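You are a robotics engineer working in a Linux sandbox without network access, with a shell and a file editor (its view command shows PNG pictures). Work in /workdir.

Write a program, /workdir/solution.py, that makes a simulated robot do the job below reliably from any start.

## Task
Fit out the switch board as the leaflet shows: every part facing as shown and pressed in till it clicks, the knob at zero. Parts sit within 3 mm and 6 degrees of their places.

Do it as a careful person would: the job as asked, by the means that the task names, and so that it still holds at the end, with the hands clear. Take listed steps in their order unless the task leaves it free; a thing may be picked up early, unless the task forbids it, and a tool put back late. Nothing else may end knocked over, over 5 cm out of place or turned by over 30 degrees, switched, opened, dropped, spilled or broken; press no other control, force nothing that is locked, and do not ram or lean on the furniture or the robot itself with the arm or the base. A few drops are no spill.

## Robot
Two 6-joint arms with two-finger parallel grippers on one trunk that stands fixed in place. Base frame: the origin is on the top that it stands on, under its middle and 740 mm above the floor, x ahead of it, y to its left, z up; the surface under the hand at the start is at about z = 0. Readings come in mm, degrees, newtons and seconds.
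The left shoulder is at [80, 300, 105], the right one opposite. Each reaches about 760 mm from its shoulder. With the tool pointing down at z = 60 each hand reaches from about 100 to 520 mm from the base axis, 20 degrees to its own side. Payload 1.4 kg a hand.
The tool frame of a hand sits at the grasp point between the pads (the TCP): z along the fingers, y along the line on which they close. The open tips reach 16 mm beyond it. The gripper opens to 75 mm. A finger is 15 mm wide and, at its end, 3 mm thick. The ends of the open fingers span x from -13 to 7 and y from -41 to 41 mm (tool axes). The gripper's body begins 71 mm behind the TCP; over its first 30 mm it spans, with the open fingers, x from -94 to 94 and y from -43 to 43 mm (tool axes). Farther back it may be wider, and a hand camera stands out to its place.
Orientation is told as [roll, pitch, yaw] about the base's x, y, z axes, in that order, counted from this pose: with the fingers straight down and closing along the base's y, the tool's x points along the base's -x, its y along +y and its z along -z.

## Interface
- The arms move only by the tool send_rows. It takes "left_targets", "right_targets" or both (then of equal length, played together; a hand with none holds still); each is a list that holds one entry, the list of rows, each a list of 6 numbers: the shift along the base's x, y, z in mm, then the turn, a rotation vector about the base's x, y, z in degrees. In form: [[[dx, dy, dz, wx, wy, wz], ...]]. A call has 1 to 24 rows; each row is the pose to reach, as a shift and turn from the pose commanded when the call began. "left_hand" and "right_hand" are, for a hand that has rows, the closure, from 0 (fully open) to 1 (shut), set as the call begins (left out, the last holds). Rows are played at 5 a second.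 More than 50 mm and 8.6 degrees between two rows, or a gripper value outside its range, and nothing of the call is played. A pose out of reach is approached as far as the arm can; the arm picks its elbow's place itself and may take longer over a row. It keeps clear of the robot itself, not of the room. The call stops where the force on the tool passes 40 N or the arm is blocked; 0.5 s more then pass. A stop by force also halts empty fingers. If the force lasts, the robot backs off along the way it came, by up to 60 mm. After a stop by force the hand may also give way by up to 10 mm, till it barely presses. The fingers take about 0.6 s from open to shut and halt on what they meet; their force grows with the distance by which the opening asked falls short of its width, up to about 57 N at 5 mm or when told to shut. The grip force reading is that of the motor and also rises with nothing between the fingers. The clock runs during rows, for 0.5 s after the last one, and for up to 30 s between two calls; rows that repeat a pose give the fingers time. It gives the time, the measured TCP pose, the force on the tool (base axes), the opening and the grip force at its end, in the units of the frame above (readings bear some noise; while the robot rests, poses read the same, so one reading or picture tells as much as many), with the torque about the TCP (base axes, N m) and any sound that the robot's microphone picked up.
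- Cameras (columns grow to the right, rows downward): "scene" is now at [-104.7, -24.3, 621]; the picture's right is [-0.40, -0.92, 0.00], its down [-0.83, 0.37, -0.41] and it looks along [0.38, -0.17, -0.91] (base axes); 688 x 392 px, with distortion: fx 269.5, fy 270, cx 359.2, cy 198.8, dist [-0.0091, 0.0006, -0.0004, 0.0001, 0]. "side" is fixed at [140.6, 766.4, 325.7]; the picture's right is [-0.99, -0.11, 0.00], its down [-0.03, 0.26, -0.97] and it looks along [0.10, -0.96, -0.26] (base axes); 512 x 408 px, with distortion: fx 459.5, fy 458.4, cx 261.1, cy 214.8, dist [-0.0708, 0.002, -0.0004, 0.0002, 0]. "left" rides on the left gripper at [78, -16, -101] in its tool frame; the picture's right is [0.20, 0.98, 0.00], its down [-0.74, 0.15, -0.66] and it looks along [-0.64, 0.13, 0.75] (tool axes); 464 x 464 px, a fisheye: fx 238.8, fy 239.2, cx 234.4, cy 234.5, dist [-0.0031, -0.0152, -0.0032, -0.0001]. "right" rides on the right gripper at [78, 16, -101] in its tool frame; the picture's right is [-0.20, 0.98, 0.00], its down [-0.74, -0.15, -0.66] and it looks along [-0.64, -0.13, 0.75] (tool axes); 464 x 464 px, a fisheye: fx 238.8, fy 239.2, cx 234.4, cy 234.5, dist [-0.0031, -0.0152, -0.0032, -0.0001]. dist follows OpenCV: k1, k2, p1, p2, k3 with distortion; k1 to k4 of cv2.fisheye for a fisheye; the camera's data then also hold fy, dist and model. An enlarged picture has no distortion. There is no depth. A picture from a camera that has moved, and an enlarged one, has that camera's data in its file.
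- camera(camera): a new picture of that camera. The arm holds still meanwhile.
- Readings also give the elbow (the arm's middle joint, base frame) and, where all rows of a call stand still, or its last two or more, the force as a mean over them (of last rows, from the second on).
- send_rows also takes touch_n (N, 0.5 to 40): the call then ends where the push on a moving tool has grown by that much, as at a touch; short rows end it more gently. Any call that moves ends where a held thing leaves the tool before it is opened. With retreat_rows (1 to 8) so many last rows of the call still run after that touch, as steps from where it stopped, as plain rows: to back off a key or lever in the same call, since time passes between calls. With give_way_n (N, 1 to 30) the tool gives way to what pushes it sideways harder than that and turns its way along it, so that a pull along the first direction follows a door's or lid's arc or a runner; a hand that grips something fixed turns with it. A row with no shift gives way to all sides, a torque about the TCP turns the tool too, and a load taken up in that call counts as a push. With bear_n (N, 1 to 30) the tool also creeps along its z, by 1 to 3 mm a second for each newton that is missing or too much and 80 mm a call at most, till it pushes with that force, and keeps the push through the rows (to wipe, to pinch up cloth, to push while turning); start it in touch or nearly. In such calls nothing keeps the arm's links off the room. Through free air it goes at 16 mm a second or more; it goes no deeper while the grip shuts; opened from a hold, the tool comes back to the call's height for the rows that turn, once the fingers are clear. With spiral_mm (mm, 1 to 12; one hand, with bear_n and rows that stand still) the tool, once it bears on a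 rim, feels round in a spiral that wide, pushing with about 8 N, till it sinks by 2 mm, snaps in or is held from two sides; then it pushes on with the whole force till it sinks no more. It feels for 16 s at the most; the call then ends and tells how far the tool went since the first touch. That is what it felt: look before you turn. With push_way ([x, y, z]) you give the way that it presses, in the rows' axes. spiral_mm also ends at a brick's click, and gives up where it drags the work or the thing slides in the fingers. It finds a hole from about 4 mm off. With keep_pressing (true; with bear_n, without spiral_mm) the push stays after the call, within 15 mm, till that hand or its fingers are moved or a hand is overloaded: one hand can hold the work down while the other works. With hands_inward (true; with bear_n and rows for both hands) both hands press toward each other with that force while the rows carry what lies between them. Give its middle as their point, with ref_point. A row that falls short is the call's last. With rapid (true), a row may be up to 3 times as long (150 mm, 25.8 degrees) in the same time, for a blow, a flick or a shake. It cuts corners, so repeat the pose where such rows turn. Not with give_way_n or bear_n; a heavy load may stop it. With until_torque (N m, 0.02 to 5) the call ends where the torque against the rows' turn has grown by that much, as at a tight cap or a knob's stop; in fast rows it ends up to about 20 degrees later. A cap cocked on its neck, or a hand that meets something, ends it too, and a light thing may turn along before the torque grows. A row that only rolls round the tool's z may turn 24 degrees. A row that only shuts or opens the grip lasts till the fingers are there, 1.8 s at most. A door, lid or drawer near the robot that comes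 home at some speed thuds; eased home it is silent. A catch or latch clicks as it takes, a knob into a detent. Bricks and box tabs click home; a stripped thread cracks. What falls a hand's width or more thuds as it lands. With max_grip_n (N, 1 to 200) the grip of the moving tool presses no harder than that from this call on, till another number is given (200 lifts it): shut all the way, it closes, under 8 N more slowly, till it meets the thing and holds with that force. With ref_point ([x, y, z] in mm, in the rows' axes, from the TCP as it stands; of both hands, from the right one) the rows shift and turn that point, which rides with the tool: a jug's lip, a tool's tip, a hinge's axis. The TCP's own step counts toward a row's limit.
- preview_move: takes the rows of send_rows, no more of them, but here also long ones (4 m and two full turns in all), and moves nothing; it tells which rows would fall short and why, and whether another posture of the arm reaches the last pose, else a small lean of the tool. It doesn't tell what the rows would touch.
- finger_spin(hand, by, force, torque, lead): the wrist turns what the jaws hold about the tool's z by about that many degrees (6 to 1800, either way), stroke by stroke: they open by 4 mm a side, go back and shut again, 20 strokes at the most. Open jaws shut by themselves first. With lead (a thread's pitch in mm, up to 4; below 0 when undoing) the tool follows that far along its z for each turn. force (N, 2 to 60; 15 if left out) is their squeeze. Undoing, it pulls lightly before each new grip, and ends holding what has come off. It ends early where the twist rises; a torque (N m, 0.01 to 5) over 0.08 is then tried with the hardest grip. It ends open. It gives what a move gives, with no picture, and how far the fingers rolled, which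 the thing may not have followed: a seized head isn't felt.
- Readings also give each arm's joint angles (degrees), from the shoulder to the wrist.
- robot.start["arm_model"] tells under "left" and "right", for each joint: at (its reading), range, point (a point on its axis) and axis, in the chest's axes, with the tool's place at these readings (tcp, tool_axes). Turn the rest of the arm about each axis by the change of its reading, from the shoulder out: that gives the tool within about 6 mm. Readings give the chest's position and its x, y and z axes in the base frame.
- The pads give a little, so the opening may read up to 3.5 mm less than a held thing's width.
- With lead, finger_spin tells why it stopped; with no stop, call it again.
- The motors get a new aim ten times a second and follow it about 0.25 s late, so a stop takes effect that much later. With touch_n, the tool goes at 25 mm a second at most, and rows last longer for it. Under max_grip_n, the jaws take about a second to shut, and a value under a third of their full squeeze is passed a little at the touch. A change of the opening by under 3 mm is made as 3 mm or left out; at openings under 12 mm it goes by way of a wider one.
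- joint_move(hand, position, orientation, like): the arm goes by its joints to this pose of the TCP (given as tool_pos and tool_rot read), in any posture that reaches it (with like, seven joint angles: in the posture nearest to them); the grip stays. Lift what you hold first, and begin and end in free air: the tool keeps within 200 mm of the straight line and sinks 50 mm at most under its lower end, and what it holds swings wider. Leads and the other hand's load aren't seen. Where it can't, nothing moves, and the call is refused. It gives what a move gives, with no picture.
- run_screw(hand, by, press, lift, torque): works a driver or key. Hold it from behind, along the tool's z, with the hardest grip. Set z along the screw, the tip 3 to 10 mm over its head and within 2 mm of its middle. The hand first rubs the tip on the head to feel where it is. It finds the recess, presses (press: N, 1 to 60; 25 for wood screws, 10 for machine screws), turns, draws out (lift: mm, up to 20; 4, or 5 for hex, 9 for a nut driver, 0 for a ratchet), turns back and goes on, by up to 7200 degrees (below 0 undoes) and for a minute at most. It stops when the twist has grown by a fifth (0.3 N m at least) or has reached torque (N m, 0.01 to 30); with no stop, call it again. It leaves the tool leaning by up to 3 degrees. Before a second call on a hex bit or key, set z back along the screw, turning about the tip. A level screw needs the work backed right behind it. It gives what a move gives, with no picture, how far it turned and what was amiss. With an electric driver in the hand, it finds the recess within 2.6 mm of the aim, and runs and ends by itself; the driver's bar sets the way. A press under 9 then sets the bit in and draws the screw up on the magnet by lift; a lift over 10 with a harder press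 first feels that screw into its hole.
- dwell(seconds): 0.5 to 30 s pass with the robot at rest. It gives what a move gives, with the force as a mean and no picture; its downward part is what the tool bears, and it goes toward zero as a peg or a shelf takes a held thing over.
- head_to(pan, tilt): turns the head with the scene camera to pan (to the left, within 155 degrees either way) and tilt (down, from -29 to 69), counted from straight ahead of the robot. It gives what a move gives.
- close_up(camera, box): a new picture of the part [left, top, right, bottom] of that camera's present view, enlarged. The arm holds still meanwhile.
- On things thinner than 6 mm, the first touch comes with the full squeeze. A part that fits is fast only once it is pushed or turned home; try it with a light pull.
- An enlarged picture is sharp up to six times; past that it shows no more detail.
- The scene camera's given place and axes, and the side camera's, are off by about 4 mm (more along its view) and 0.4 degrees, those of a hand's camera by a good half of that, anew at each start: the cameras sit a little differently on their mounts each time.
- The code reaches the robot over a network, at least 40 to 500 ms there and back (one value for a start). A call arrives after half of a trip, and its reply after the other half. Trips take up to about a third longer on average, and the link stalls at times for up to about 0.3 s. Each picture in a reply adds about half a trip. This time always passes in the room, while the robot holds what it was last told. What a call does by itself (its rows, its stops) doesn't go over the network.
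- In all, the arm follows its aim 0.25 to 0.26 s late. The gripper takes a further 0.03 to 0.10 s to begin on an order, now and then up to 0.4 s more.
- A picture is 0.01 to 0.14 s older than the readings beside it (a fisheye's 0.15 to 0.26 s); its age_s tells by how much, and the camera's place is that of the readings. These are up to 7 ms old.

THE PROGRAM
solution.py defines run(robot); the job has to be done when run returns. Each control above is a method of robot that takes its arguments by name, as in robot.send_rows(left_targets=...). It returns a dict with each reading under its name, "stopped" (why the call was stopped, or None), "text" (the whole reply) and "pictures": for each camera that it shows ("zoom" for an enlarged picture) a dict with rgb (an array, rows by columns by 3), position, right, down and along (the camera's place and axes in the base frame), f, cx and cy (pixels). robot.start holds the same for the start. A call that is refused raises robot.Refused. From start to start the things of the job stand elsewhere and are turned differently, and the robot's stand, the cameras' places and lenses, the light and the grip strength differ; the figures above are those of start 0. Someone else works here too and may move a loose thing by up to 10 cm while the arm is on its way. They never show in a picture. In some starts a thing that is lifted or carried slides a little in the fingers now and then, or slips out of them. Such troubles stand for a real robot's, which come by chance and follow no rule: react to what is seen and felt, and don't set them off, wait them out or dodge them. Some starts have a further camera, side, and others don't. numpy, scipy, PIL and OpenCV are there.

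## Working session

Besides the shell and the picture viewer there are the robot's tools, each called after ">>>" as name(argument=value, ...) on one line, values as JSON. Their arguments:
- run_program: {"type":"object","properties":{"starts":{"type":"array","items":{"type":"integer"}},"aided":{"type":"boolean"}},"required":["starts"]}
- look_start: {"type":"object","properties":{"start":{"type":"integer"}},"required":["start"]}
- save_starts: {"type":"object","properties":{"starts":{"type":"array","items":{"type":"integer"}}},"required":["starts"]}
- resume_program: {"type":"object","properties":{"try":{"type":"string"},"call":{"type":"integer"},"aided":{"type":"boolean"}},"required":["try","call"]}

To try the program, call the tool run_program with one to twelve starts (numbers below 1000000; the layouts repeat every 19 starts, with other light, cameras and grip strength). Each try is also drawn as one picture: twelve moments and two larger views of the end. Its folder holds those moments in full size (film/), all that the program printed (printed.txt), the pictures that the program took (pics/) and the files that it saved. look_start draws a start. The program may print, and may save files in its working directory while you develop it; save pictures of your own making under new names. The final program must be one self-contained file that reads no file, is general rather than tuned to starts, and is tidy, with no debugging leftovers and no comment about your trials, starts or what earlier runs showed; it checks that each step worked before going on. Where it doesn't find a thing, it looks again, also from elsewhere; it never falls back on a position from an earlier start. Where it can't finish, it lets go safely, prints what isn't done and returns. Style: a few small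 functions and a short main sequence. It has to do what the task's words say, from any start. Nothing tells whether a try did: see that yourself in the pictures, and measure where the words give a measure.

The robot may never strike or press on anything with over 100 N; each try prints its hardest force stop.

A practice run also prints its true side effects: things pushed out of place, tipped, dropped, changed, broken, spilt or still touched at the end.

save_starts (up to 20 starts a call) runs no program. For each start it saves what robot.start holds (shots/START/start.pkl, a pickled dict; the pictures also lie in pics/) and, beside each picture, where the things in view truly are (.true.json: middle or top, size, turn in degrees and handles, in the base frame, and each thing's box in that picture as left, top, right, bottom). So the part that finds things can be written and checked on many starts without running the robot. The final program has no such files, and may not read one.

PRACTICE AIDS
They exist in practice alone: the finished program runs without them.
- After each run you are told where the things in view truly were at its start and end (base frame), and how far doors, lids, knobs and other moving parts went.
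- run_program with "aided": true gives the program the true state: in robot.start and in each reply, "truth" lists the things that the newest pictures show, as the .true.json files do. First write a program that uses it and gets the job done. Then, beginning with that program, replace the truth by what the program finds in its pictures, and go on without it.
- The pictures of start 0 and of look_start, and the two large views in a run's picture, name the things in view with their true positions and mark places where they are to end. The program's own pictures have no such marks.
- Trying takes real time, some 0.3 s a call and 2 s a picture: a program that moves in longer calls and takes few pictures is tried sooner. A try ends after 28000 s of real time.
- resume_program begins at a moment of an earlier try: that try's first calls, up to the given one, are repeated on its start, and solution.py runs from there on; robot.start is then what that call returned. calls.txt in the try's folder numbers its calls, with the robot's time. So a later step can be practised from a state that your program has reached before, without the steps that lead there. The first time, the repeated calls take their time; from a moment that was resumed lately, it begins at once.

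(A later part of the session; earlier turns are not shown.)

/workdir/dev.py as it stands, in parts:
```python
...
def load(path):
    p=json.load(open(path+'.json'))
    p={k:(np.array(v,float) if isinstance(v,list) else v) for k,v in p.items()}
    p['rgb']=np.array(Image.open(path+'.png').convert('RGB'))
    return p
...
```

```bash
mkdir -p /workdir/src; cd /workdir
cat > src/10_geom.py <<'EOF'
"""Fits out a modular switch board with two arms, guided by the head camera and the hand cameras."""
import cv2
import numpy as np
from scipy.spatial import ConvexHull
from scipy.spatial.transform import Rotation


# ---------------------------------------------------------------- poses

def pose(xyz=(0, 0, 0), yaw=0.0, pitch=0.0, roll=0.0):
    T = np.eye(4)
    T[:3, :3] = Rotation.from_euler("xyz", [roll, pitch, yaw], degrees=True).as_matrix()
    T[:3, 3] = xyz
    return T


def shift(x=0.0, y=0.0, z=0.0):
    return pose((x, y, z))


def inv(T):
    return np.linalg.inv(T)


def carry(T, points):
    return np.asarray(points, float) @ T[:3, :3].T + T[:3, 3]


def moved(T, step):
    """T shifted (mm) and turned about its own origin (degrees), both along the outer frame's axes."""
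    U = T.copy()
    U[:3, 3] += step[:3]
    U[:3, :3] = Rotation.from_rotvec(step[3:], degrees=True).as_matrix() @ T[:3, :3]
    return U


def step_to(T, U):
    """The step for which moved(T, step) is U."""
    return np.r_[U[:3, 3] - T[:3, 3], Rotation.from_matrix(U[:3, :3] @ T[:3, :3].T).as_rotvec(degrees=True)]


def yaw_of(T):
    return np.degrees(np.arctan2(T[1, 0], T[0, 0]))


def lean_of(T):
    return np.degrees(np.arccos(np.clip(T[2, 2], -1, 1)))


def unit(v):
    return v / np.maximum(np.linalg.norm(v, axis=-1, keepdims=True), 1e-9)


def norm(v):
    return float(np.linalg.norm(v))


EOF
cat > src/20_models.py <<'EOF'
# ---------------------------------------------------------------- shapes
# A thing's frame: x along the rows, y toward the board's upper edge, z out of its face, origin under its foot.
# A tint is the direction in RGB in which a piece differs from what surrounds it; ANY is any contrast.

LIGHT, DARK, ANY = (0.4, 0.5, 0.77), (-0.58, -0.58, -0.58), (0, 0, 0)
REDDER, YELLOWER, GREENER = (0.85, -0.35, -0.4), (0.65, 0.5, -0.57), (-0.6, -0.3, -0.74)
BLUER, PURPLER, BLACKER = (0.1, 0.5, 0.86), (0.55, -0.55, 0.63), (-0.2, -0.55, -0.81)


def oblong(w, l, x=0.0, y=0.0):
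    return np.array([[-w, -l], [w, -l], [w, l], [-w, l]]) / 2 + [x, y]


def disc(d, x=0.0, y=0.0, n=24):
    a = np.arange(n) * 2 * np.pi / n
    return np.c_[np.cos(a), np.sin(a)] * d / 2 + [x, y]


def stack(*layers):
    """The corners of a convex body, given as (outline, height) layers."""
    return np.vstack([np.c_[outline, np.full(len(outline), z)] for outline, z in layers])


def block(outline, z0, z1, bevel=0.0):
    inner = outline - bevel * (np.sign(outline - outline.mean(0)) if len(outline) == 4 else unit(outline - outline.mean(0)))
    return stack((outline, z0), (outline, z1 - bevel), (inner, z1))


class Shape:
    """Convex bodies and flat marks, kept as points along their edges and as half spaces that hide things."""

    def __init__(self, spacing=1.5):
        self.spacing, self.rows, self.bodies, self.corners = spacing, [], [], np.zeros((0, 3))

    def _edge(self, a, b, n1, n2, inside, tint):
        length = norm(b - a)
        n = max(1, int(length / self.spacing))
        if length > 0.7:
            self.rows += [np.r_[a + (b - a) * (i + 0.5) / n, (b - a) / length, n1, n2, inside, tint] for i in range(n)]

    def body(self, corners, tint=None):
        hull = ConvexHull(corners)
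        self.bodies.append((np.unique(hull.equations.round(5), axis=0), corners))
        self.corners = np.vstack([self.corners, corners])
        for i, j in ([] if tint is None else np.argwhere(hull.neighbors > np.arange(len(hull.neighbors))[:, None])):
            n1, n2 = hull.equations[i, :3], hull.equations[hull.neighbors[i, j], :3]
            if n1 @ n2 < 0.9999:
                self._edge(*corners[np.delete(hull.simplices[i], j)], n1, n2, corners.mean(0), tint)
        return self

    def mark(self, outline, z, tint, T=np.eye(4)):
        corners = carry(T, stack((outline, z)))
        for a, b in zip(corners, np.roll(corners, 1, 0)):
            self._edge(a, b, T[:3, 2], -T[:3, 2], corners.mean(0), tint)
        return self

    def done(self):
        self.rows = np.array(self.rows).reshape(-1, 6, 3)
        return self


G = dict(bw=20.0, bl=40.0, pw=22.0, pl=44.0, pz=25.0, bev=0.4, rw=18.0, rl=38.0, rz=35.3, ra=7.0, mw=12.0, ml=5.0, my=14.0,
         lw=14.0, ll=22.0, lz=36.0, fh=10.0, eh=8.0, ey=11.0, sh=6.0, sx=9.0, sy=-10.0, gx=-13.0, gy=18.0, gw=12.0, gl=4.0, sp=6.0,
         xw=200.0, xl=150.0, xz=36.0, sw=20.6, sl=40.6, pitch=22.5, row=34.0, ly=66.0, lbw=60.0, lbl=12.0,
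         cw=136.5, cl=46.5, kd=27.0, kt=26.0, kz=5.0, kb=1.0, kmw=3.0, kml=9.0, kmy=8.0, fd=17.0, fz=14.0, fb=1.0,
         nw=40.0, nl=42.0, nz0=17.0, nz1=35.0, nb=2.0, nd=34.0, bw2=42.5, pw2=44.5)
PITCH, ROW, BOX_TOP, SHOULDER, FACE = 22.5, 34.0, 38.0, 25.0, 33.0


def module(wide, tint):
    s = Shape().body(block(oblong(G['bw2'] if wide else G['bw'], G['bl']), 0, G['pz']), ANY)
    return s.body(block(oblong(G['pw2'] if wide else G['pw'], G['pl']), G['pz'], FACE, G['bev']), tint)


def rocker(tint, mark_tint):
    T = pose((0, 0, G['rz']), roll=G['ra'])
    s = module(False, tint).body(carry(T, block(oblong(G['rw'], G['rl']), -5, 0, 0.3)), tint)
    return s.mark(oblong(G['mw'], G['ml'], 0, G['my']), 0.1, mark_tint, T)


def make_shapes():
    box = Shape(2.5).body(block(oblong(G['xw'], G['xl']), G['xz'], BOX_TOP), DARK).body(block(oblong(203, 153), 0, 35))
    box.mark(oblong(G['lbw'], G['lbl'], 0, G['ly']), BOX_TOP, YELLOWER)
    for x, y, wide in [(-2.5, 1, 0), (-1.5, 1, 0), (-.5, 1, 0), (.5, 1, 0), (2, 1, 1), (-2.5, -1, 0), (-1.5, -1, 0), (-.5, -1, 0), (1, -1, 1), (2.5, -1, 0)]:
        box.mark(oblong(G['sw'] + wide * G['pitch'], G['sl'], x * G['pitch'], y * G['row']), BOX_TOP, ANY)
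    socket = module(True, LIGHT).mark(disc(G['eh'], 0, G['ey']), FACE, DARK)
    for x in (-1, 1):
        socket.mark(disc(G['sh'], x * G['sx'], G['sy']), FACE, DARK)
    regulator = module(True, BLUER).mark(oblong(G['gw'], G['gl'], G['gx'], G['gy']), FACE, REDDER)
    regulator.body(block(disc(G['sp'], n=12), FACE, 43, 0.5), DARK)
    dome = [(disc(G['nd'] * np.cos(a)), 51 - G['nd'] / 2 * (1 - np.sin(a))) for a in np.radians(np.arange(0, 90, 10))]
    lamp = Shape().body(block(oblong(G['nw'], G['nl']), G['nz0'], G['nz1'], G['nb']), PURPLER).body(stack(*dome), LIGHT)
    knob = Shape().body(block(disc(G['kd']), 0, G['kz']), ANY).body(block(disc(G['kt']), G['kz'], 17, G['kb']), ANY)
    knob.mark(oblong(G['kmw'], G['kml'], 0, G['kmy']), 17, LIGHT)
    shapes = dict(
        box=box, switch=rocker(LIGHT, (0, -0.7, -0.7)), geyser=rocker(REDDER, (0, 0.7, 0.7)), socket=socket, regulator=regulator,
        pilot=module(False, LIGHT).body(block(oblong(G['lw'], G['ll']), FACE, G['lz'], 0.5), GREENER),
        fuse=module(False, YELLOWER).mark(disc(G['fh']), FACE, DARK), lamp=lamp, knob=knob,
        carrier=Shape().body(block(disc(G['fd']), G['fz'], 30, G['fb']), ANY))
    return {kind: shape.done() for kind, shape in shapes.items()}


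SHAPES = make_shapes()


class Thing:
    def __init__(self, kind, T):
        self.kind, self.T, self.match, self.seen = kind, T, 0.0, 0

    @property
    def shape(self):
        return SHAPES[self.kind]


EOF
cat > src/30_fit.py <<'EOF'
# ---------------------------------------------------------------- pictures and edge fitting

class View:
    """A picture with its camera; T is the camera's pose in the world and is refined by fit()."""

    def __init__(self, picture):
        self.data, self.rgb = picture, np.asarray(picture["rgb"])
        self.smooth = cv2.GaussianBlur(self.rgb.astype(np.float32), (0, 0), 0.7)
        self.T = np.eye(4)
        self.T[:3, :3] = Rotation.from_matrix(np.array([picture[k] for k in ("right", "down", "along")]).T).as_matrix()
        self.T[:3, 3] = picture["position"]
        self.fisheye = picture.get("model") == "fisheye"

    def project(self, points):
        d, (x, y, z) = self.data, np.moveaxis(carry(inv(self.T), points), -1, 0)
        if self.fisheye:
            r = np.hypot(x, y) + 1e-9
            a = np.arctan2(r, z)
            scale = a * np.polyval(list(d["dist"])[::-1] + [1], a * a) / r
            x, y = x * scale, y * scale
        else:
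            k1, k2, p1, p2, _ = d.get("dist", np.zeros(5))
            x, y = x / np.maximum(z, 1), y / np.maximum(z, 1)
            r2 = np.minimum(x * x + y * y, 4)
            scale = 1 + k1 * r2 + k2 * r2 * r2
            x, y = x * scale + 2 * p1 * x * y + p2 * (r2 + 2 * x * x), y * scale + 2 * p2 * x * y + p1 * (r2 + 2 * y * y)
        return np.stack([d["cx"] + d["f"] * x, d["cy"] + d.get("fy", d["f"]) * y], -1)

    def holds(self, uv, margin=4):
        h, w = self.rgb.shape[:2]
        ok = (uv[..., 0] > margin) & (uv[..., 0] < w - margin) & (uv[..., 1] > margin) & (uv[..., 1] < h - margin)
        return ok & (np.linalg.norm(uv - [self.data["cx"], self.data["cy"]], axis=-1) < 0.52 * w if self.fisheye else True)

    def colours(self, uv, image=None):
        flat = uv.reshape(len(uv), -1, 2).astype(np.float32)
        found = cv2.remap(self.smooth if image is None else image, flat, None, cv2.INTER_LINEAR, borderMode=cv2.BORDER_REPLICATE)
        return found.reshape(uv.shape[:-1] + (-1,))


def hidden(points, eye, things):
    """Which points lie behind a body of one of the things, seen from eye."""
    out = np.zeros(len(points), bool)
    for thing in things:
        p, e = carry(inv(thing.T), points), carry(inv(thing.T), eye)
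        rays = unit(p - e)
        for planes, corners in thing.shape.bodies:
            centre = corners.mean(0)
            near = np.flatnonzero(~out & (np.linalg.norm(np.cross(rays, centre - e), axis=1) < np.linalg.norm(corners - centre, axis=1).max()))
            height, slope = p[near] @ planes[:, :3].T + planes[:, 3] + 0.15, (e - p[near]) @ planes[:, :3].T
            t = -height / np.where(np.abs(slope) < 1e-9, 1e-9, slope)
            enter, leave = np.where(slope < 0, t, 0).max(1, initial=0), np.where(slope >= 0, t, 1).min(1, initial=1)
            out[near] = enter < leave
    return out


def outline(view, thing, others):
    """The rows of a thing's shape that lie on a visible outline."""
    rows, eye = thing.shape.rows, carry(inv(thing.T), view.T[:3, 3])
    ray = eye - rows[:, 0]
    rows = rows[(np.sum(ray * rows[:, 2], 1) > 0) != (np.sum(ray * rows[:, 3], 1) > 0)]
    rows = rows[view.holds(view.project(carry(thing.T, rows[:, 0])))]
    return rows[~hidden(carry(thing.T, rows[:, 0]), view.T[:3, 3], [thing] + [o for o in others if o is not thing])]


def trace(view, T, rows):
    """World points, their pixels, the inward normals there, and pixels along the normal per mm of world shift."""
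    points = carry(T, rows[:, 0])
    uv = view.project(points)
    slopes = np.stack([view.project(points + 0.1 * axis) - uv for axis in np.eye(3)], -1) * 10
    along = unit(np.einsum("nij,nj->ni", slopes, rows[:, 1] @ T[:3, :3].T))
    normal = along[:, ::-1] * [1, -1]
    normal *= np.where(np.einsum("ni,nij,nj->n", normal, slopes, carry(T, rows[:, 4]) - points) < 0, -1, 1)[:, None]
    return points, uv, normal, np.einsum("ni,nij->nj", normal, slopes)


def contrast(change, tint):
    """How much a colour change across an edge looks like that edge."""
    signed = np.sum(change * tint, -1)
    return np.where(np.any(tint != 0, -1), np.maximum(signed, 0), 0.8 * np.linalg.norm(change, axis=-1))


def find_edges(view, uv, normal, tint, reach):
    """For each point, the offset along its normal to the likeliest edge within reach, and that edge's weight."""
    s = np.arange(-reach - 1.5, reach + 1.6, 0.5)
    line = uv[:, None] + s[None, :, None] * normal[:, None]
    along = (normal[:, ::-1] * [1, -1])[:, None]
    profile = sum(view.colours(line + k * along) for k in (-1.3, 0, 1.3)) / 3
    strength = contrast(profile[:, 4:] - profile[:, :-4], tint[:, None])
    relative = strength / (profile[:, 2:-2].mean(-1) + 25)
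    peak = (strength[:, 1:-1] >= strength[:, :-2]) & (strength[:, 1:-1] > strength[:, 2:])
    worth = peak * relative[:, 1:-1] ** 2 / (relative[:, 1:-1] ** 2 + 0.12 ** 2)
    best, n = np.argmax(worth * np.exp(-0.5 * (s[3:-3] / (0.7 * reach)) ** 2), 1), np.arange(len(uv))
    a, b, c = strength[n, best], strength[n, best + 1], strength[n, best + 2]
    return s[3:-3][best] + 0.25 * np.clip((a - c) / np.minimum(a - 2 * b + c, -1e-6), -1, 1), worth[n, best]


def fit(view, slack, free, others=(), reaches=(5, 4, 3, 2, 1.5, 1.5), anchors=None):
    """Refines the camera's pose and those of the free things so that their outlines lie on the picture's edges.

    slack is how far the camera may be off and free maps each thing to its own: 6 numbers in mm and degrees."""
    things = list(free)
    everything = things + [o for o in others if o not in free]
    start = [view.T.copy()] + [(anchors or {}).get(t, t.T).copy() for t in things]
    prior = 1 / np.concatenate([slack] + [free[t] for t in things]) ** 2
    for turn, reach in enumerate(reaches):
        if turn % 2 == 0:
            rows = [outline(view, t, everything) for t in things]
        blocks, found = [], []
        for k, t in enumerate(things):
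            t.seen, t.match = len(rows[k]), 0.0
            if t.seen:
                points, uv, normal, slope = trace(view, t.T, rows[k])
                offset, weight = find_edges(view, uv, normal, rows[k][:, 5], reach)
                J = np.zeros((len(uv), len(prior)))
                J[:, :6] = -np.c_[slope, np.radians(np.cross(points - view.T[:3, 3], slope))]
                J[:, 6 * k + 6:6 * k + 12] = np.c_[slope, np.radians(np.cross(points - t.T[:3, 3], slope))]
                blocks.append(J)
                found.append(np.c_[offset, weight])
                t.match = float(np.mean(weight * np.exp(-0.5 * (offset / 1.0) ** 2)))
        if not blocks:
            return
        J, (offset, weight) = np.vstack(blocks), np.vstack(found).T
        back = np.concatenate([step_to(now, was) for now, was in zip([view.T] + [t.T for t in things], start)])
        step = np.zeros(len(prior))
        for scale in np.array([0.8, 0.5, 0.35, 0.3]) * reach:
            w = weight / (1 + ((offset - J @ step) / scale) ** 2) ** 2 / (0.4 * reach) ** 2
            step = np.linalg.solve(J.T @ (J * w[:, None]) + np.diag(prior), J.T @ (w * offset) + prior * back)
        view.T = moved(view.T, step[:6])
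        for k, t in enumerate(things):
            t.T = moved(t.T, step[6 * k + 6:6 * k + 12])


def best_shifts(view, things, others, radius, count=3):
    """The picture shifts within radius (pixels) that bring the things' outlines best onto edges."""
    parts = [(t, outline(view, t, others)) for t in things]
    parts = [(*trace(view, t.T, rows)[1:3], rows[:, 5]) for t, rows in parts if len(rows)]
    if not parts:
        return []
    uv, normal, tint = (np.vstack(p) for p in zip(*parts))
    uv, normal, tint = (p[::1 + len(p) // 400] for p in (uv, normal, tint))
    pace = max(1.5, radius / 16)
    soft = cv2.GaussianBlur(view.smooth, (0, 0), 0.8 * pace)
    soft = np.log(soft + 25)
    grid = np.stack(np.meshgrid(*[np.arange(-radius, radius + 0.1, pace)] * 2), -1)
    spots = uv[:, None] + grid.reshape(1, -1, 2)
    change = view.colours(spots + pace * normal[:, None], soft) - view.colours(spots - pace * normal[:, None], soft)
    strength = contrast(change, tint[:, None])
    score = (strength / (strength + 0.3)).mean(0).reshape(grid.shape[:2]).astype(np.float32)
    peaks = np.argwhere(score >= cv2.dilate(score, np.ones((5, 5))))
    return [grid[i, j] for i, j in sorted(peaks, key=lambda p: -score[p[0], p[1]])[:count]]


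def total_match(things):
    return sum(t.match * t.seen for t in things) / max(sum(t.seen for t in things), 1)


FIXED = np.full(6, 1e-3)


def locate_camera(view, things, others, slack, radius):
    """Finds the camera's pose from things whose places are known; returns how well they match."""
    start, best = view.T.copy(), (-1.0, view.T.copy())
    for du, dv in best_shifts(view, things, others, radius):
        view.T = start.copy()
        centre = np.mean([t.T[:3, 3] for t in things], 0)
        slopes = np.array([View.project(view, carry(moved(start, np.r_[0, 0, 0, start[:3, k]]) @ inv(start), centre)) for k in (0, 1)])
        turn = np.linalg.solve((slopes - view.project(centre)).T, [du, dv])
        view.T = moved(start, np.r_[0, 0, 0, -start[:3, :2] @ turn])
        fit(view, slack, {t: FIXED for t in things}, others, (8, 6, 5, 4, 3, 2))
        best = max(best, (total_match(things), view.T.copy()), key=lambda b: b[0])
    view.T = best[1]
    return best[0]


EOF
cat > build.sh <<'EOF'
#!/bin/bash
# usage: build.sh [experiment.py]
cd /workdir; cat src/*.py > core.py; cat core.py $1 > solution.py; python3 -m py_compile solution.py
EOF
chmod +x build.sh; ./build.sh
cat >> dev.py <<'EOF'
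KIND={'surface box':'box','switch module':'switch','fan regulator module':'regulator','socket module':'socket','fuse module':'fuse','pilot lamp module':'pilot','geyser switch module':'geyser','cover plate':'cover','regulator knob':'knob','fuse carrier':'carrier','night lamp':'lamp'}
def truth_things(C,s):
    t=json.load(open(f'/workdir/shots/{s%19}/pics/000_scene.true.json'))['things']
    return [C.Thing(KIND[o['name']],C.pose(o['centre'][:2]+[o['foot_top_z'][0]],o['yaw'])) for o in t if KIND.get(o['name']) in C.SHAPES]
def draw(C,view,things,others=None,k=2,gamma=1.0):
    im=cv2.resize((255*(view.rgb/255.)**gamma).astype(np.uint8),None,fx=k,fy=k,interpolation=cv2.INTER_CUBIC)
    for t in things:
        rows=C.outline(view,t,things if others is None else others)
        if not len(rows): continue
        _,uv,n,_=C.trace(view,t.T,rows); off,w=C.find_edges(view,uv,n,rows[:,5],2)
        for p,o,ww in zip(uv,off,w):
            cv2.circle(im,tuple(int(round(v*16)) for v in (p+.5)*k-.5),14,(0,255,0) if abs(o)<.8 and ww>.3 else (255,0,255),-1,cv2.LINE_AA,4)
    return im
def tile(ims,cols,out):
    h=max(i.shape[0] for i in ims);w=max(i.shape[1] for i in ims)
    W=np.zeros((h*((len(ims)+cols-1)//cols),w*cols,3),np.uint8)
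    for k,i in enumerate(ims): W[k//cols*h:k//cols*h+i.shape[0],k%cols*w:k%cols*w+i.shape[1]]=i
    Image.fromarray(W).save(out)
EOF
cat > /tmp/a.py <<'EOF'
import sys,time; sys.path.insert(0,'/workdir')
from dev import *
import core as C
np.set_printoptions(precision=2,suppress=True,linewidth=150)
ims=[]
for n in ['005_start7/pics/006_left','005_start7/pics/019_left','005_start7/pics/029_left','004_start7/pics/105_left','004_start7/pics/111_left','004_start7/pics/004_left']:
    v=C.View(load('runs/'+n)); T0=v.T.copy()
    th=truth_things(C,7)
    t0=time.time()
    m=C.locate_camera(v,th,th,np.array([8,8,8,4,4,4.]),30)
    C.fit(v,np.array([8,8,8,4,4,4.]),{t:C.FIXED for t in th})
    print(n,round(m,2),round(C.total_match(th),2),C.step_to(T0,v.T),round(time.time()-t0,2))
    ims.append(draw(C,v,th)[:700])
tile(ims[:4],2,'pics/m1.png')
EOF
python3 /tmp/a.py
```

```text
005_start7/pics/006_left 0.61 0.6 [ 7.94  6.48  1.56  3.96  1.79 -0.81] 0.63
005_start7/pics/019_left 0.57 0.58 [ 4.28  0.53 -5.16 -1.02  3.   -0.31] 0.92
005_start7/pics/029_left 0.58 0.57 [-1.45  5.44 -2.39  1.63  3.55 -0.6 ] 0.84
004_start7/pics/105_left 0.57 0.56 [ 6.12  2.56  1.5   2.07  4.05 -1.01] 0.89
004_start7/pics/111_left 0.69 0.67 [ 9.14  8.26  0.97  4.05  1.64 -0.91] 0.54
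004_start7/pics/004_left 0.64 0.63 [ 6.86  6.67 -0.11  1.39  3.66 -0.49] 0.89
```

View /workdir/pics/m1.png

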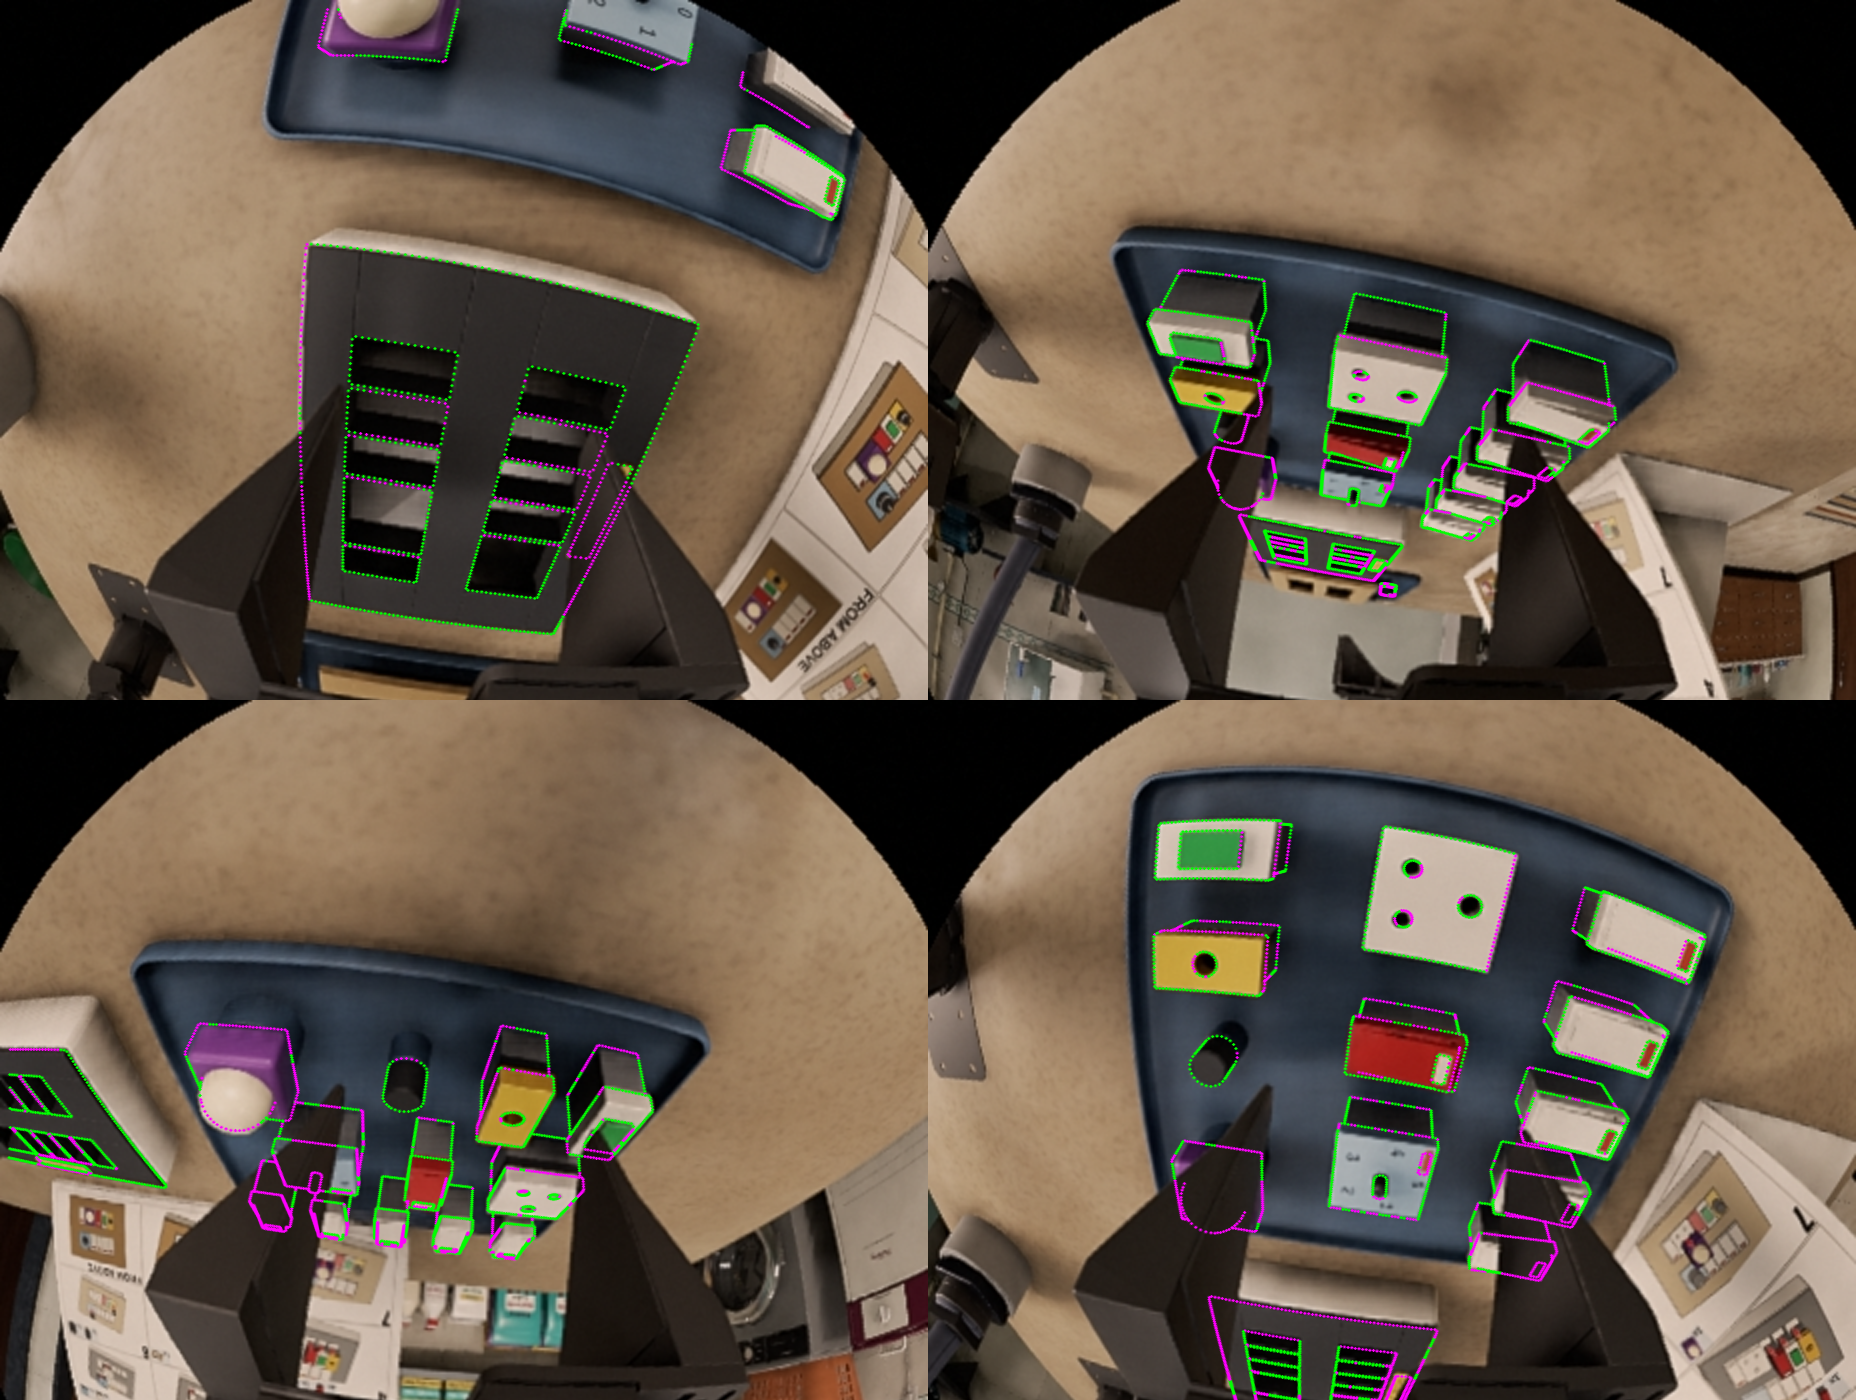

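```bash
cd /workdir; cat > ba.py <<'EOF'
import sys,time; sys.path.insert(0,'/workdir')
from dev import *
import core as C
from scipy.spatial import cKDTree
np.set_printoptions(precision=2,suppress=True,linewidth=150)
def bundle(views,keys,rounds):
    for reach in rounds:
        S0=C.make_shapes(); C.SHAPES.update(S0)
        D={}
        for k in keys:
            C.G[k]+=0.1; S1=C.make_shapes(); C.G[k]-=0.1
            for kind in S0:
                a,b=S0[kind].rows,S1[kind].rows
                f=lambda r:np.c_[r[:,0],3*np.abs(r[:,1]),3*(r[:,2]+r[:,3])]
                j=cKDTree(f(b)).query(f(a))[1]; d=b[j,0]-a[:,0]; d-=a[:,1]*np.sum(d*a[:,1],1)[:,None]
                d[np.linalg.norm(d,axis=1)>0.35]=0
                D[k,kind]=d/0.1
        H=np.eye(len(keys))*2; g=np.zeros(len(keys)); ms=[]
        for v,th,others in views:
            C.fit(v,np.array([8,8,8,4,4,4.]),{t:C.FIXED for t in th},others,(reach,reach))
            ms.append(C.total_match(th))
            Js=[];os=[];ws=[]
            for t in th:
                rows=C.outline(v,t,th+others)
                if not len(rows): continue
                idx=cKDTree(t.shape.rows.reshape(-1,18)).query(rows.reshape(-1,18))[1]
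                P,uv,n,sl=C.trace(v,t.T,rows); o,w=C.find_edges(v,uv,n,rows[:,5],reach)
                Jg=np.stack([np.sum(sl*(D[k,t.kind][idx]@t.T[:3,:3].T),1) for k in keys],1)
                Js.append(np.c_[Jg,-sl,-np.radians(np.cross(P-v.T[:3,3],sl))]);os.append(o);ws.append(w/(1+(o/(.5*reach))**2)**2)
            J=np.vstack(Js);o=np.concatenate(os);w=np.concatenate(ws);n=len(keys)
            A=J.T@(J*w[:,None]);b=J.T@(w*o);K=A[:n,n:]@np.linalg.inv(A[n:,n:]+np.eye(6)*.02)
            H+=A[:n,:n]-K@A[n:,:n];g+=b[:n]-K@b[n:]
        d=np.linalg.solve(H,g)
        for k,x in zip(keys,d): C.G[k]=round(C.G[k]+float(np.clip(x,-1,1)),2)
        for k in ('bev','kb','fb','nb'): C.G[k]=max(C.G[k],0.05)
        print(reach,np.mean(ms).round(3),np.abs(d).max().round(2),flush=True)
    C.SHAPES.update(C.make_shapes()); print(np.array(ms))
    sd=np.sqrt(np.diag(np.linalg.inv(H)))
    print(' '.join(f'{k}={C.G[k]}({s:.2f})' for k,s in zip(keys,sd)))
if __name__=='__main__':
    views=[]
    for run,par,zs in [('005_start7','006_left',[7,8]),('005_start7','012_left',[13]),('005_start7','019_left',[20,21,23]),('005_start7','029_left',[30,31,32,33]),('004_start7','105_left',[106]),('004_start7','111_left',[112]),
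                       ('005_start7','052_scene',[54]),('005_start7','055_side',[56,57]),('003_start7','002_scene',[12,13,14,15])]:
        v=C.View(load(f'runs/{run}/pics/{par}')); T0=v.T.copy(); th=[t for t in truth_things(C,7) if t.kind!='knob']
        C.locate_camera(v,th,th,np.array([8,8,8,4,4,4.]),30 if 'left' in par else 6)
        for z in zs:
            w=C.View(load(f'runs/{run}/pics/{z:03d}_zoom')); w.T=v.T@C.inv(T0)@w.T
            C.locate_camera(w,th,th,np.array([3,3,3,1,1,1.]),12)
            views.append((w,th,[]))
    keys=[k for k in C.G if k[0] not in 'ck' and k not in('xw','xl')]
    bundle(views,keys,(10,10,8,8,6,6,4,4,3,3,2,2,2))
    json.dump(C.G,open('/tmp/G.json','w'))
    tile([draw(C,v,th,k=1,gamma=.7) for v,th,_ in views[:12]],4,'pics/m1.png')
EOF
python3 ba.py
```

```text
10 0.557 2.07
10 0.653 1.21
8 0.662 0.51
8 0.668 0.32
6 0.68 0.31
6 0.682 0.34
4 0.688 0.42
4 0.691 0.5
3 0.693 0.51
3 0.695 0.54
2 0.694 0.38
2 0.694 0.38
2 0.694 0.36
[0.79 0.77 0.58 0.67 0.61 0.66 0.59 0.71 0.52 0.43 0.58 0.8  0.9  0.76 0.69 0.89 0.78 0.73 0.73]
bw=17.81(0.04) bl=41.82(0.05) pw=21.6(0.03) pl=44.13(0.03) pz=24.21(0.03) bev=0.42(0.04) rw=18.76(0.08) rl=39.04(0.12) rz=35.59(0.06) ra=5.08(0.15) mw=12.24(0.10) ml=4.78(0.06) my=14.44(0.05) lw=13.2(0.10) ll=23.18(0.12) lz=36.2(0.09) fh=9.73(0.07) eh=8.04(0.07) ey=10.85(0.05) sh=6.2(0.05) sx=9.46(0.04) sy=-11.09(0.04) gx=-14.0(0.09) gy=18.82(0.07) gw=12.1(0.18) gl=3.79(0.12) sp=7.11(0.09) xz=34.76(0.71) sw=20.62(0.02) sl=40.78(0.04) pitch=22.55(0.01) row=33.94(0.02) ly=65.88(0.05) lbw=60.36(0.18) lbl=11.44(0.09) fd=17.04(0.05) fz=13.89(0.07) fb=1.1(0.08) nw=38.39(0.08) nl=39.93(0.13) nz0=16.15(0.10) nz1=33.21(0.43) nb=0.05(0.47) nd=32.22(0.07) bw2=40.47(0.06) pw2=44.24(0.04)
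```

View /workdir/pics/m1.png

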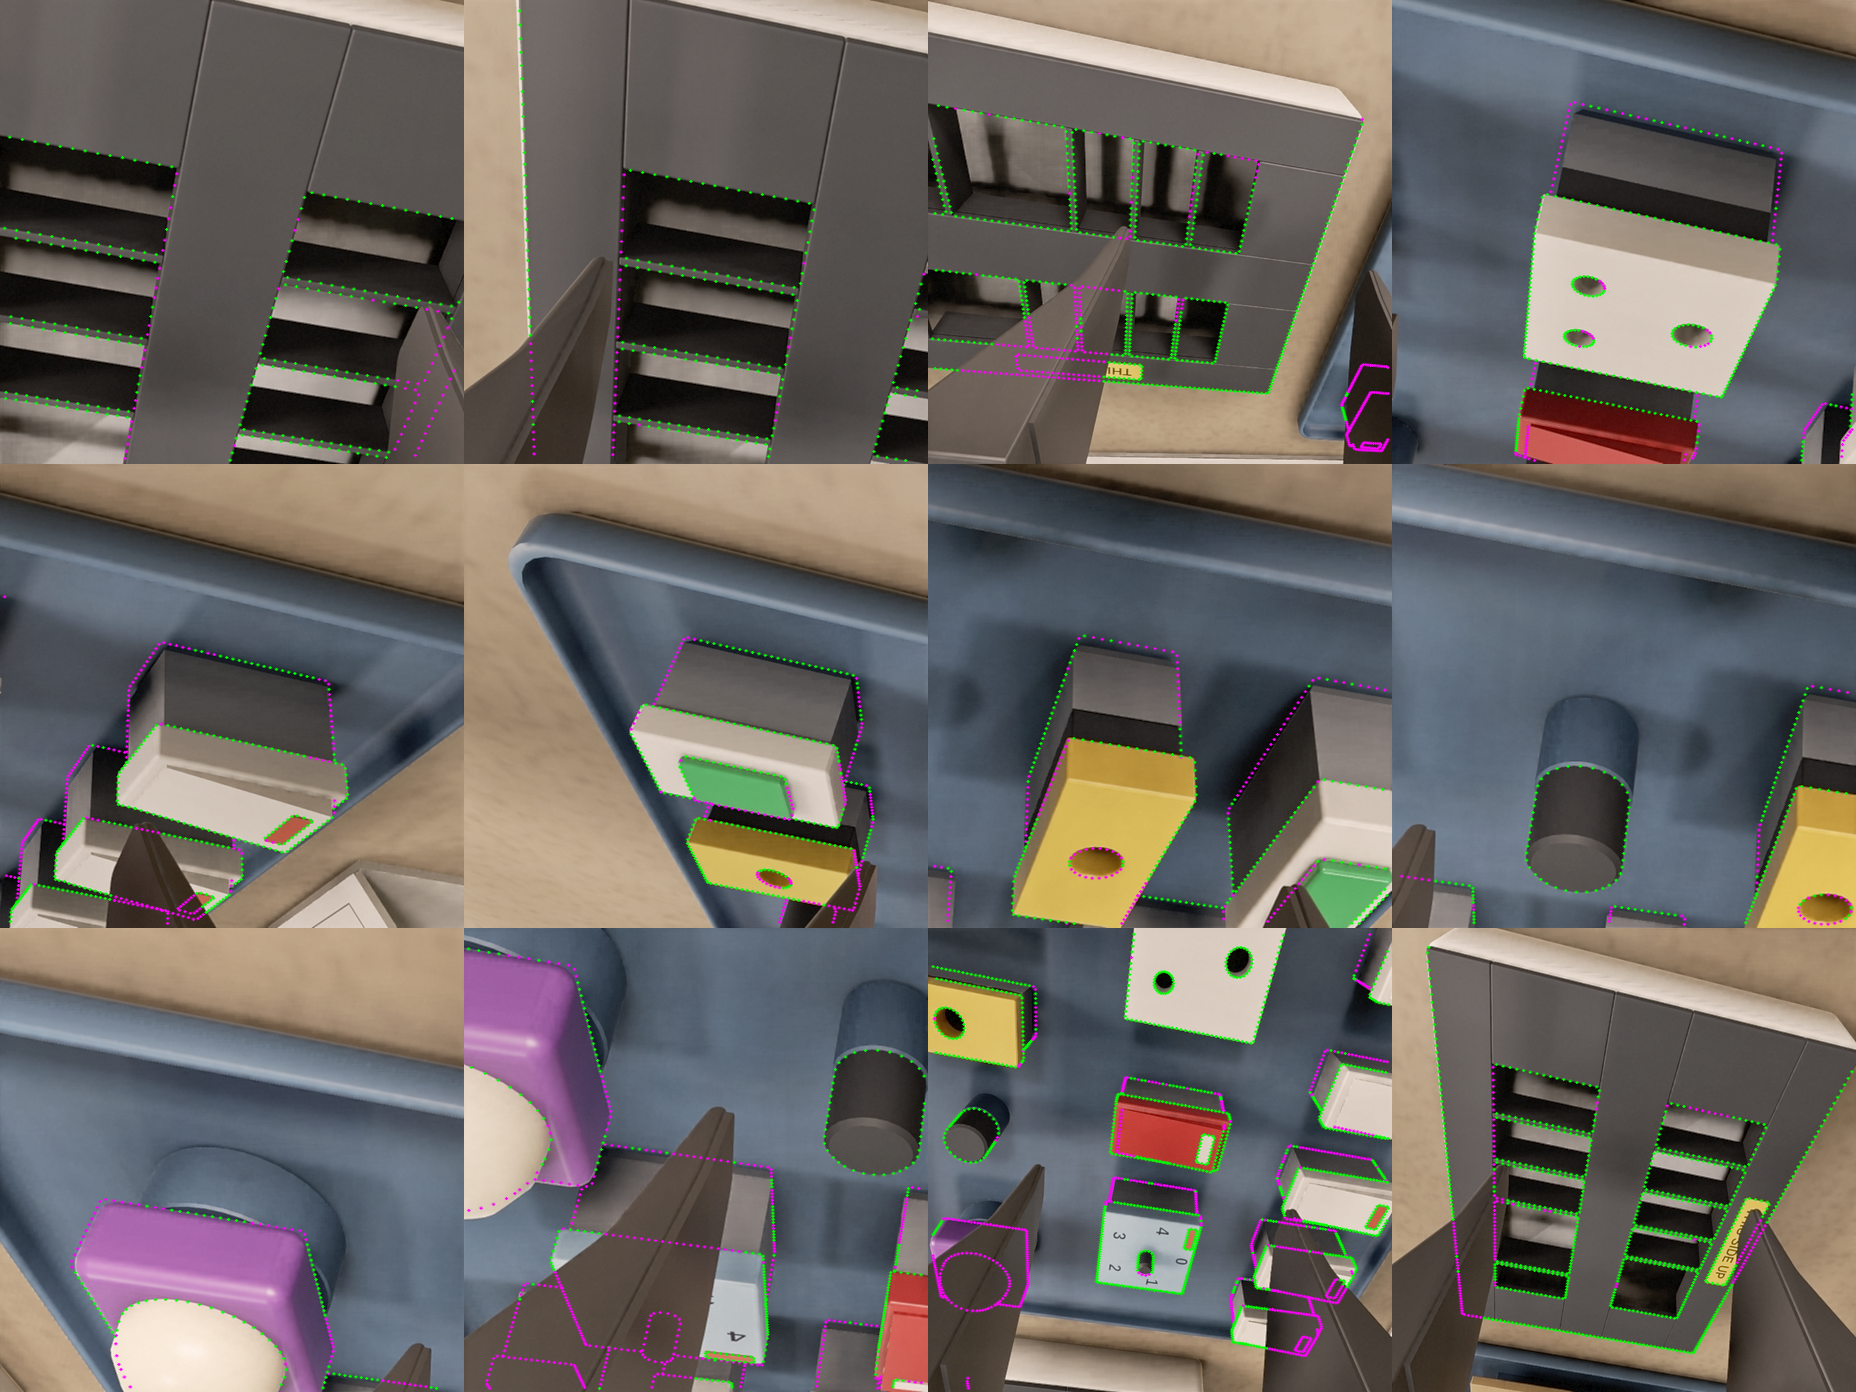

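```bash
cd /workdir; python3 - <<'EOF'
import json,re
G=json.load(open('/tmp/G.json'))
G.update(bw=19.5,bl=39.5,bw2=42.0,pitch=22.5,row=34.0,xz=35.5,nb=2.0,nw=40.0,nl=42.0,nz0=17.0,nz1=35.0)
s=open('src/20_models.py').read()
s=re.sub(r'G = dict\(.*?\)\n',lambda m:'G = dict('+', '.join(f'{k}={v}' for k,v in G.items())+')\n',s,1,re.S)
open('src/20_models.py','w').write(s)
EOF
cat > src/40_kin.py <<'EOF'
# ---------------------------------------------------------------- kinematics

DOWN = np.diag([-1.0, 1, -1, 1])
JOINTS = [0, 1, 3, 4, 5, 6]
LEVER = np.array([1, 1, 1, 3.5, 3.5, 3.5])


class Chain:
    """An arm's six joints, in degrees."""

    def __init__(self, model, chest):
        self.q0, self.range = np.array(model["at"])[JOINTS], np.array(model["range"])[JOINTS]
        self.points, self.axes = np.array(model["point"])[JOINTS] + chest, unit(np.array(model["axis"])[JOINTS])
        self.tool = shift(*np.add(model["tcp"], chest))
        self.tool[:3, :3] = Rotation.from_matrix(np.array(model["tool_axes"]).T).as_matrix()

    def forward(self, q, slopes=False):
        T, axes, points = np.eye(4), [], []
        for R, axis, point in zip(Rotation.from_rotvec(self.axes * (q - self.q0)[:, None], degrees=True).as_matrix(), self.axes, self.points):
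            axes.append(T[:3, :3] @ axis)
            points.append(carry(T, point))
            T = T @ np.r_[np.c_[R, point - R @ point], [[0, 0, 0, 1]]]
        T = T @ self.tool
        return (T, np.c_[np.radians(np.cross(axes, T[:3, 3] - points)), axes].T) if slopes else T

    def inverse(self, target, q=None):
        """The joint angles nearest to a tool pose, and by how much they miss it."""
        q = self.q0 if q is None else q
        for _ in range(40):
            T, J = self.forward(q, True)
            miss, J = step_to(T, target) * LEVER, J * LEVER[:, None]
            step = np.linalg.solve(J.T @ J + 0.01 * np.eye(6), J.T @ miss)
            was, q = q, np.clip(q + step * min(1, 25 / max(np.abs(step).max(), 1e-9)), *self.range.T)
            if np.abs(q - was).max() < 0.003:
                break
        return q, norm(miss)


def read_pose(reply, side):
    roll, pitch, yaw = reply[side + "_tool_rot"]
    return pose(reply[side + "_tool_pos"], yaw, pitch, roll) @ DOWN


EOF
cat > /tmp/e1.py <<'EOF'
import pickle
def run(robot):
    r=robot.start; h='left'
    ch=Chain(r['arm_model'][h],r['chest position'])
    cmd=read_pose(r,h); log=[]; views=[]
    def send(Ts,tag):
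        nonlocal r,cmd
        r=robot.send_rows(left_targets=[[list(step_to(cmd,T)) for T in Ts]]); cmd=Ts[-1]
        log.append((tag,cmd,read_pose(r,h),r[h+'_wrist_force']+r[h+'_wrist_torque'],r['t']))
    def goto(T):
        s=step_to(cmd,T); n=int(max(norm(s[:3])/30,norm(s[3:])/8))+1
        send([moved(cmd,s*(i+1)/n) for i in range(n)]+[T],'go')
    def tool(p,yaw,tilt): return pose(p,yaw,-tilt)@DOWN
    for p,yaw,tilt in [((360,250,120),-90,0),((340,-20,120),-90,20)]:
        goto(tool(p,yaw,tilt)); q=ch.inverse(cmd)[0]
        for j,a in enumerate((1,2,2,2.5,2.5,1.5)):
            for x in np.r_[np.arange(1,7),np.arange(5,-7,-1),np.arange(-5,1)]/6*a:
                send([ch.forward(q+np.eye(6)[j]*x)],'j%d'%j)
    for p,yaw,tilt in [((340,-20,110),-90,20),((310,-60,110),-90,30),((340,30,110),-90,5),((280,180,110),-90,0),((280,320,110),-90,0),((440,320,110),-90,0),((440,200,110),-90,10),((360,250,160),-90,25),((360,250,110),-45,0),((360,250,110),0,0),((360,250,100),-90,0),((375,0,110),-90,15)]:
        goto(tool(p,yaw,tilt)); r=robot.camera(camera='left'); views.append((read_pose(r,h),r['pictures']['left']))
    pickle.dump((log,views,robot.start['arm_model']),open('log.pkl','wb'))
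EOF
./build.sh /tmp/e1.py
```

```text
<stdin>:5: DeprecationWarning: 'count' is passed as positional argument
```

>>> run_program(starts=[7,26])

```text
start 7: the program crashed; ended at 282 s after 292 calls; force stops 0; side effects: none; picture: runs/006_start7/film.png
truly, at the start (base frame, mm): surface box middle [340.0, -20.0, 19.0], turned -90.0 degrees; switch module middle [440.0, 333.0, 23.0], turned -90.0 degrees; switch module middle [440.0, 289.0, 23.0], turned -90.0 degrees; switch module middle [440.0, 245.0, 23.0], turned -90.0 degrees; switch module middle [440.0, 201.0, 23.0], turned -90.0 degrees; switch module middle [440.0, 157.0, 23.0], turned -90.0 degrees; fan regulator module middle [360.0, 201.0, 26.0], turned -90.0 degrees; socket module middle [360.0, 325.0, 21.0], turned -90.0 degrees; fuse module middle [280.0, 291.0, 21.0], turned -90.0 degrees; pilot lamp module middle [280.0, 335.0, 22.0], turned -90.0 degrees; geyser switch module middle [360.0, 263.0, 23.0], turned -90.0 degrees; cover plate middle [347.0, -334.0, 28.0], turned -91.0 degrees; regulator knob middle [465.0, -335.0, 13.0], turned -91.0 degrees; fuse carrier middle [280.0, 245.0, 21.0], turned -90.0 degrees; night lamp middle [280.0, 175.0, 32.0], turned -90.0 degrees; module tray middle [360.0, 245.0, 11.0], turned -90.0 degrees
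truly, at the end (base frame, mm): surface box middle [340.0, -20.0, 19.0], turned -90.0 degrees; switch module middle [440.0, 333.0, 23.0], turned -90.0 degrees; switch module middle [440.0, 289.0, 23.0], turned -90.0 degrees; switch module middle [440.0, 245.0, 23.0], turned -90.0 degrees; switch module middle [440.0, 201.0, 23.0], turned -90.0 degrees; switch module middle [440.0, 157.0, 23.0], turned -90.0 degrees; fan regulator module middle [360.0, 201.0, 26.0], turned -90.0 degrees; socket module middle [360.0, 325.0, 21.0], turned -90.0 degrees; fuse module middle [280.0, 291.0, 21.0], turned -90.0 degrees; pilot lamp module middle [280.0, 335.0, 22.0], turned -90.0 degrees; geyser switch module middle [360.0, 263.0, 23.0], turned -90.0 degrees; cover plate middle [347.0, -334.0, 28.0], turned -91.0 degrees; regulator knob middle [465.0, -335.0, 13.0], turned -91.0 degrees; fuse carrier middle [280.0, 245.0, 21.0], turned -90.0 degrees; night lamp middle [280.0, 175.0, 32.0], turned -90.0 degrees; cover plate tray middle [367.0, -334.0, 12.0], turned -91.0 degrees
Traceback (most recent call last):
  File "solution.py", line 404, in run
    goto(tool(p,yaw,tilt)); r=robot.camera(camera='left'); views.append((read_pose(r,h),r['pictures']['left']))
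                                                                         ~~~~~~~~~^^^^^
  File "solution.py", line 381, in read_pose
    roll, pitch, yaw = reply[side + "_tool_rot"]
                       ~~~~~^^^^^^^^^^^^^^^^^^^^
KeyError: 'left_tool_rot'

start 26: the program crashed; ended at 267 s after 292 calls; force stops 0; side effects: none; picture: runs/006_start26/film.png
truly, at the start (base frame, mm): surface box middle [340.0, -20.0, 19.0], turned -90.0 degrees; switch module middle [440.0, 333.0, 23.0], turned -90.0 degrees; switch module middle [440.0, 289.0, 23.0], turned -90.0 degrees; switch module middle [440.0, 245.0, 23.0], turned -90.0 degrees; switch module middle [440.0, 201.0, 23.0], turned -90.0 degrees; switch module middle [440.0, 157.0, 23.0], turned -90.0 degrees; fan regulator module middle [360.0, 201.0, 26.0], turned -90.0 degrees; socket module middle [360.0, 325.0, 21.0], turned -90.0 degrees; fuse module middle [280.0, 291.0, 21.0], turned -90.0 degrees; pilot lamp module middle [280.0, 335.0, 22.0], turned -90.0 degrees; geyser switch module middle [360.0, 263.0, 23.0], turned -90.0 degrees; cover plate middle [347.0, -334.0, 28.0], turned -91.0 degrees; regulator knob middle [465.0, -335.0, 13.0], turned -91.0 degrees; fuse carrier middle [280.0, 245.0, 21.0], turned -90.0 degrees; night lamp middle [280.0, 175.0, 32.0], turned -90.0 degrees; module tray middle [360.0, 245.0, 11.0], turned -90.0 degrees
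truly, at the end (base frame, mm): surface box middle [340.0, -20.0, 19.0], turned -90.0 degrees; switch module middle [440.0, 333.0, 23.0], turned -90.0 degrees; switch module middle [440.0, 289.0, 23.0], turned -90.0 degrees; switch module middle [440.0, 245.0, 23.0], turned -90.0 degrees; switch module middle [440.0, 201.0, 23.0], turned -90.0 degrees; switch module middle [440.0, 157.0, 23.0], turned -90.0 degrees; fan regulator module middle [360.0, 201.0, 26.0], turned -90.0 degrees; socket module middle [360.0, 325.0, 21.0], turned -90.0 degrees; fuse module middle [280.0, 291.0, 21.0], turned -90.0 degrees; pilot lamp module middle [280.0, 335.0, 22.0], turned -90.0 degrees; geyser switch module middle [360.0, 263.0, 23.0], turned -90.0 degrees; cover plate middle [347.0, -334.0, 28.0], turned -91.0 degrees; regulator knob middle [465.0, -335.0, 13.0], turned -91.0 degrees; fuse carrier middle [280.0, 245.0, 21.0], turned -90.0 degrees; night lamp middle [280.0, 175.0, 32.0], turned -90.0 degrees; cover plate tray middle [367.0, -334.0, 12.0], turned -91.0 degrees
Traceback (most recent call last):
  File "solution.py", line 404, in run
    goto(tool(p,yaw,tilt)); r=robot.camera(camera='left'); views.append((read_pose(r,h),r['pictures']['left']))
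                                                                         ~~~~~~~~~^^^^^
  File "solution.py", line 381, in read_pose
    roll, pitch, yaw = reply[side + "_tool_rot"]
                       ~~~~~^^^^^^^^^^^^^^^^^^^^
KeyError: 'left_tool_rot'
```

```bash
cd /workdir; ls runs runs/*26
```

```text
runs:
002_start0
003_start7
004_start7
005_start7
006_start26
006_start7

runs/006_start26:
calls.txt
film
film.png
pics
printed.txt
solution.py
```

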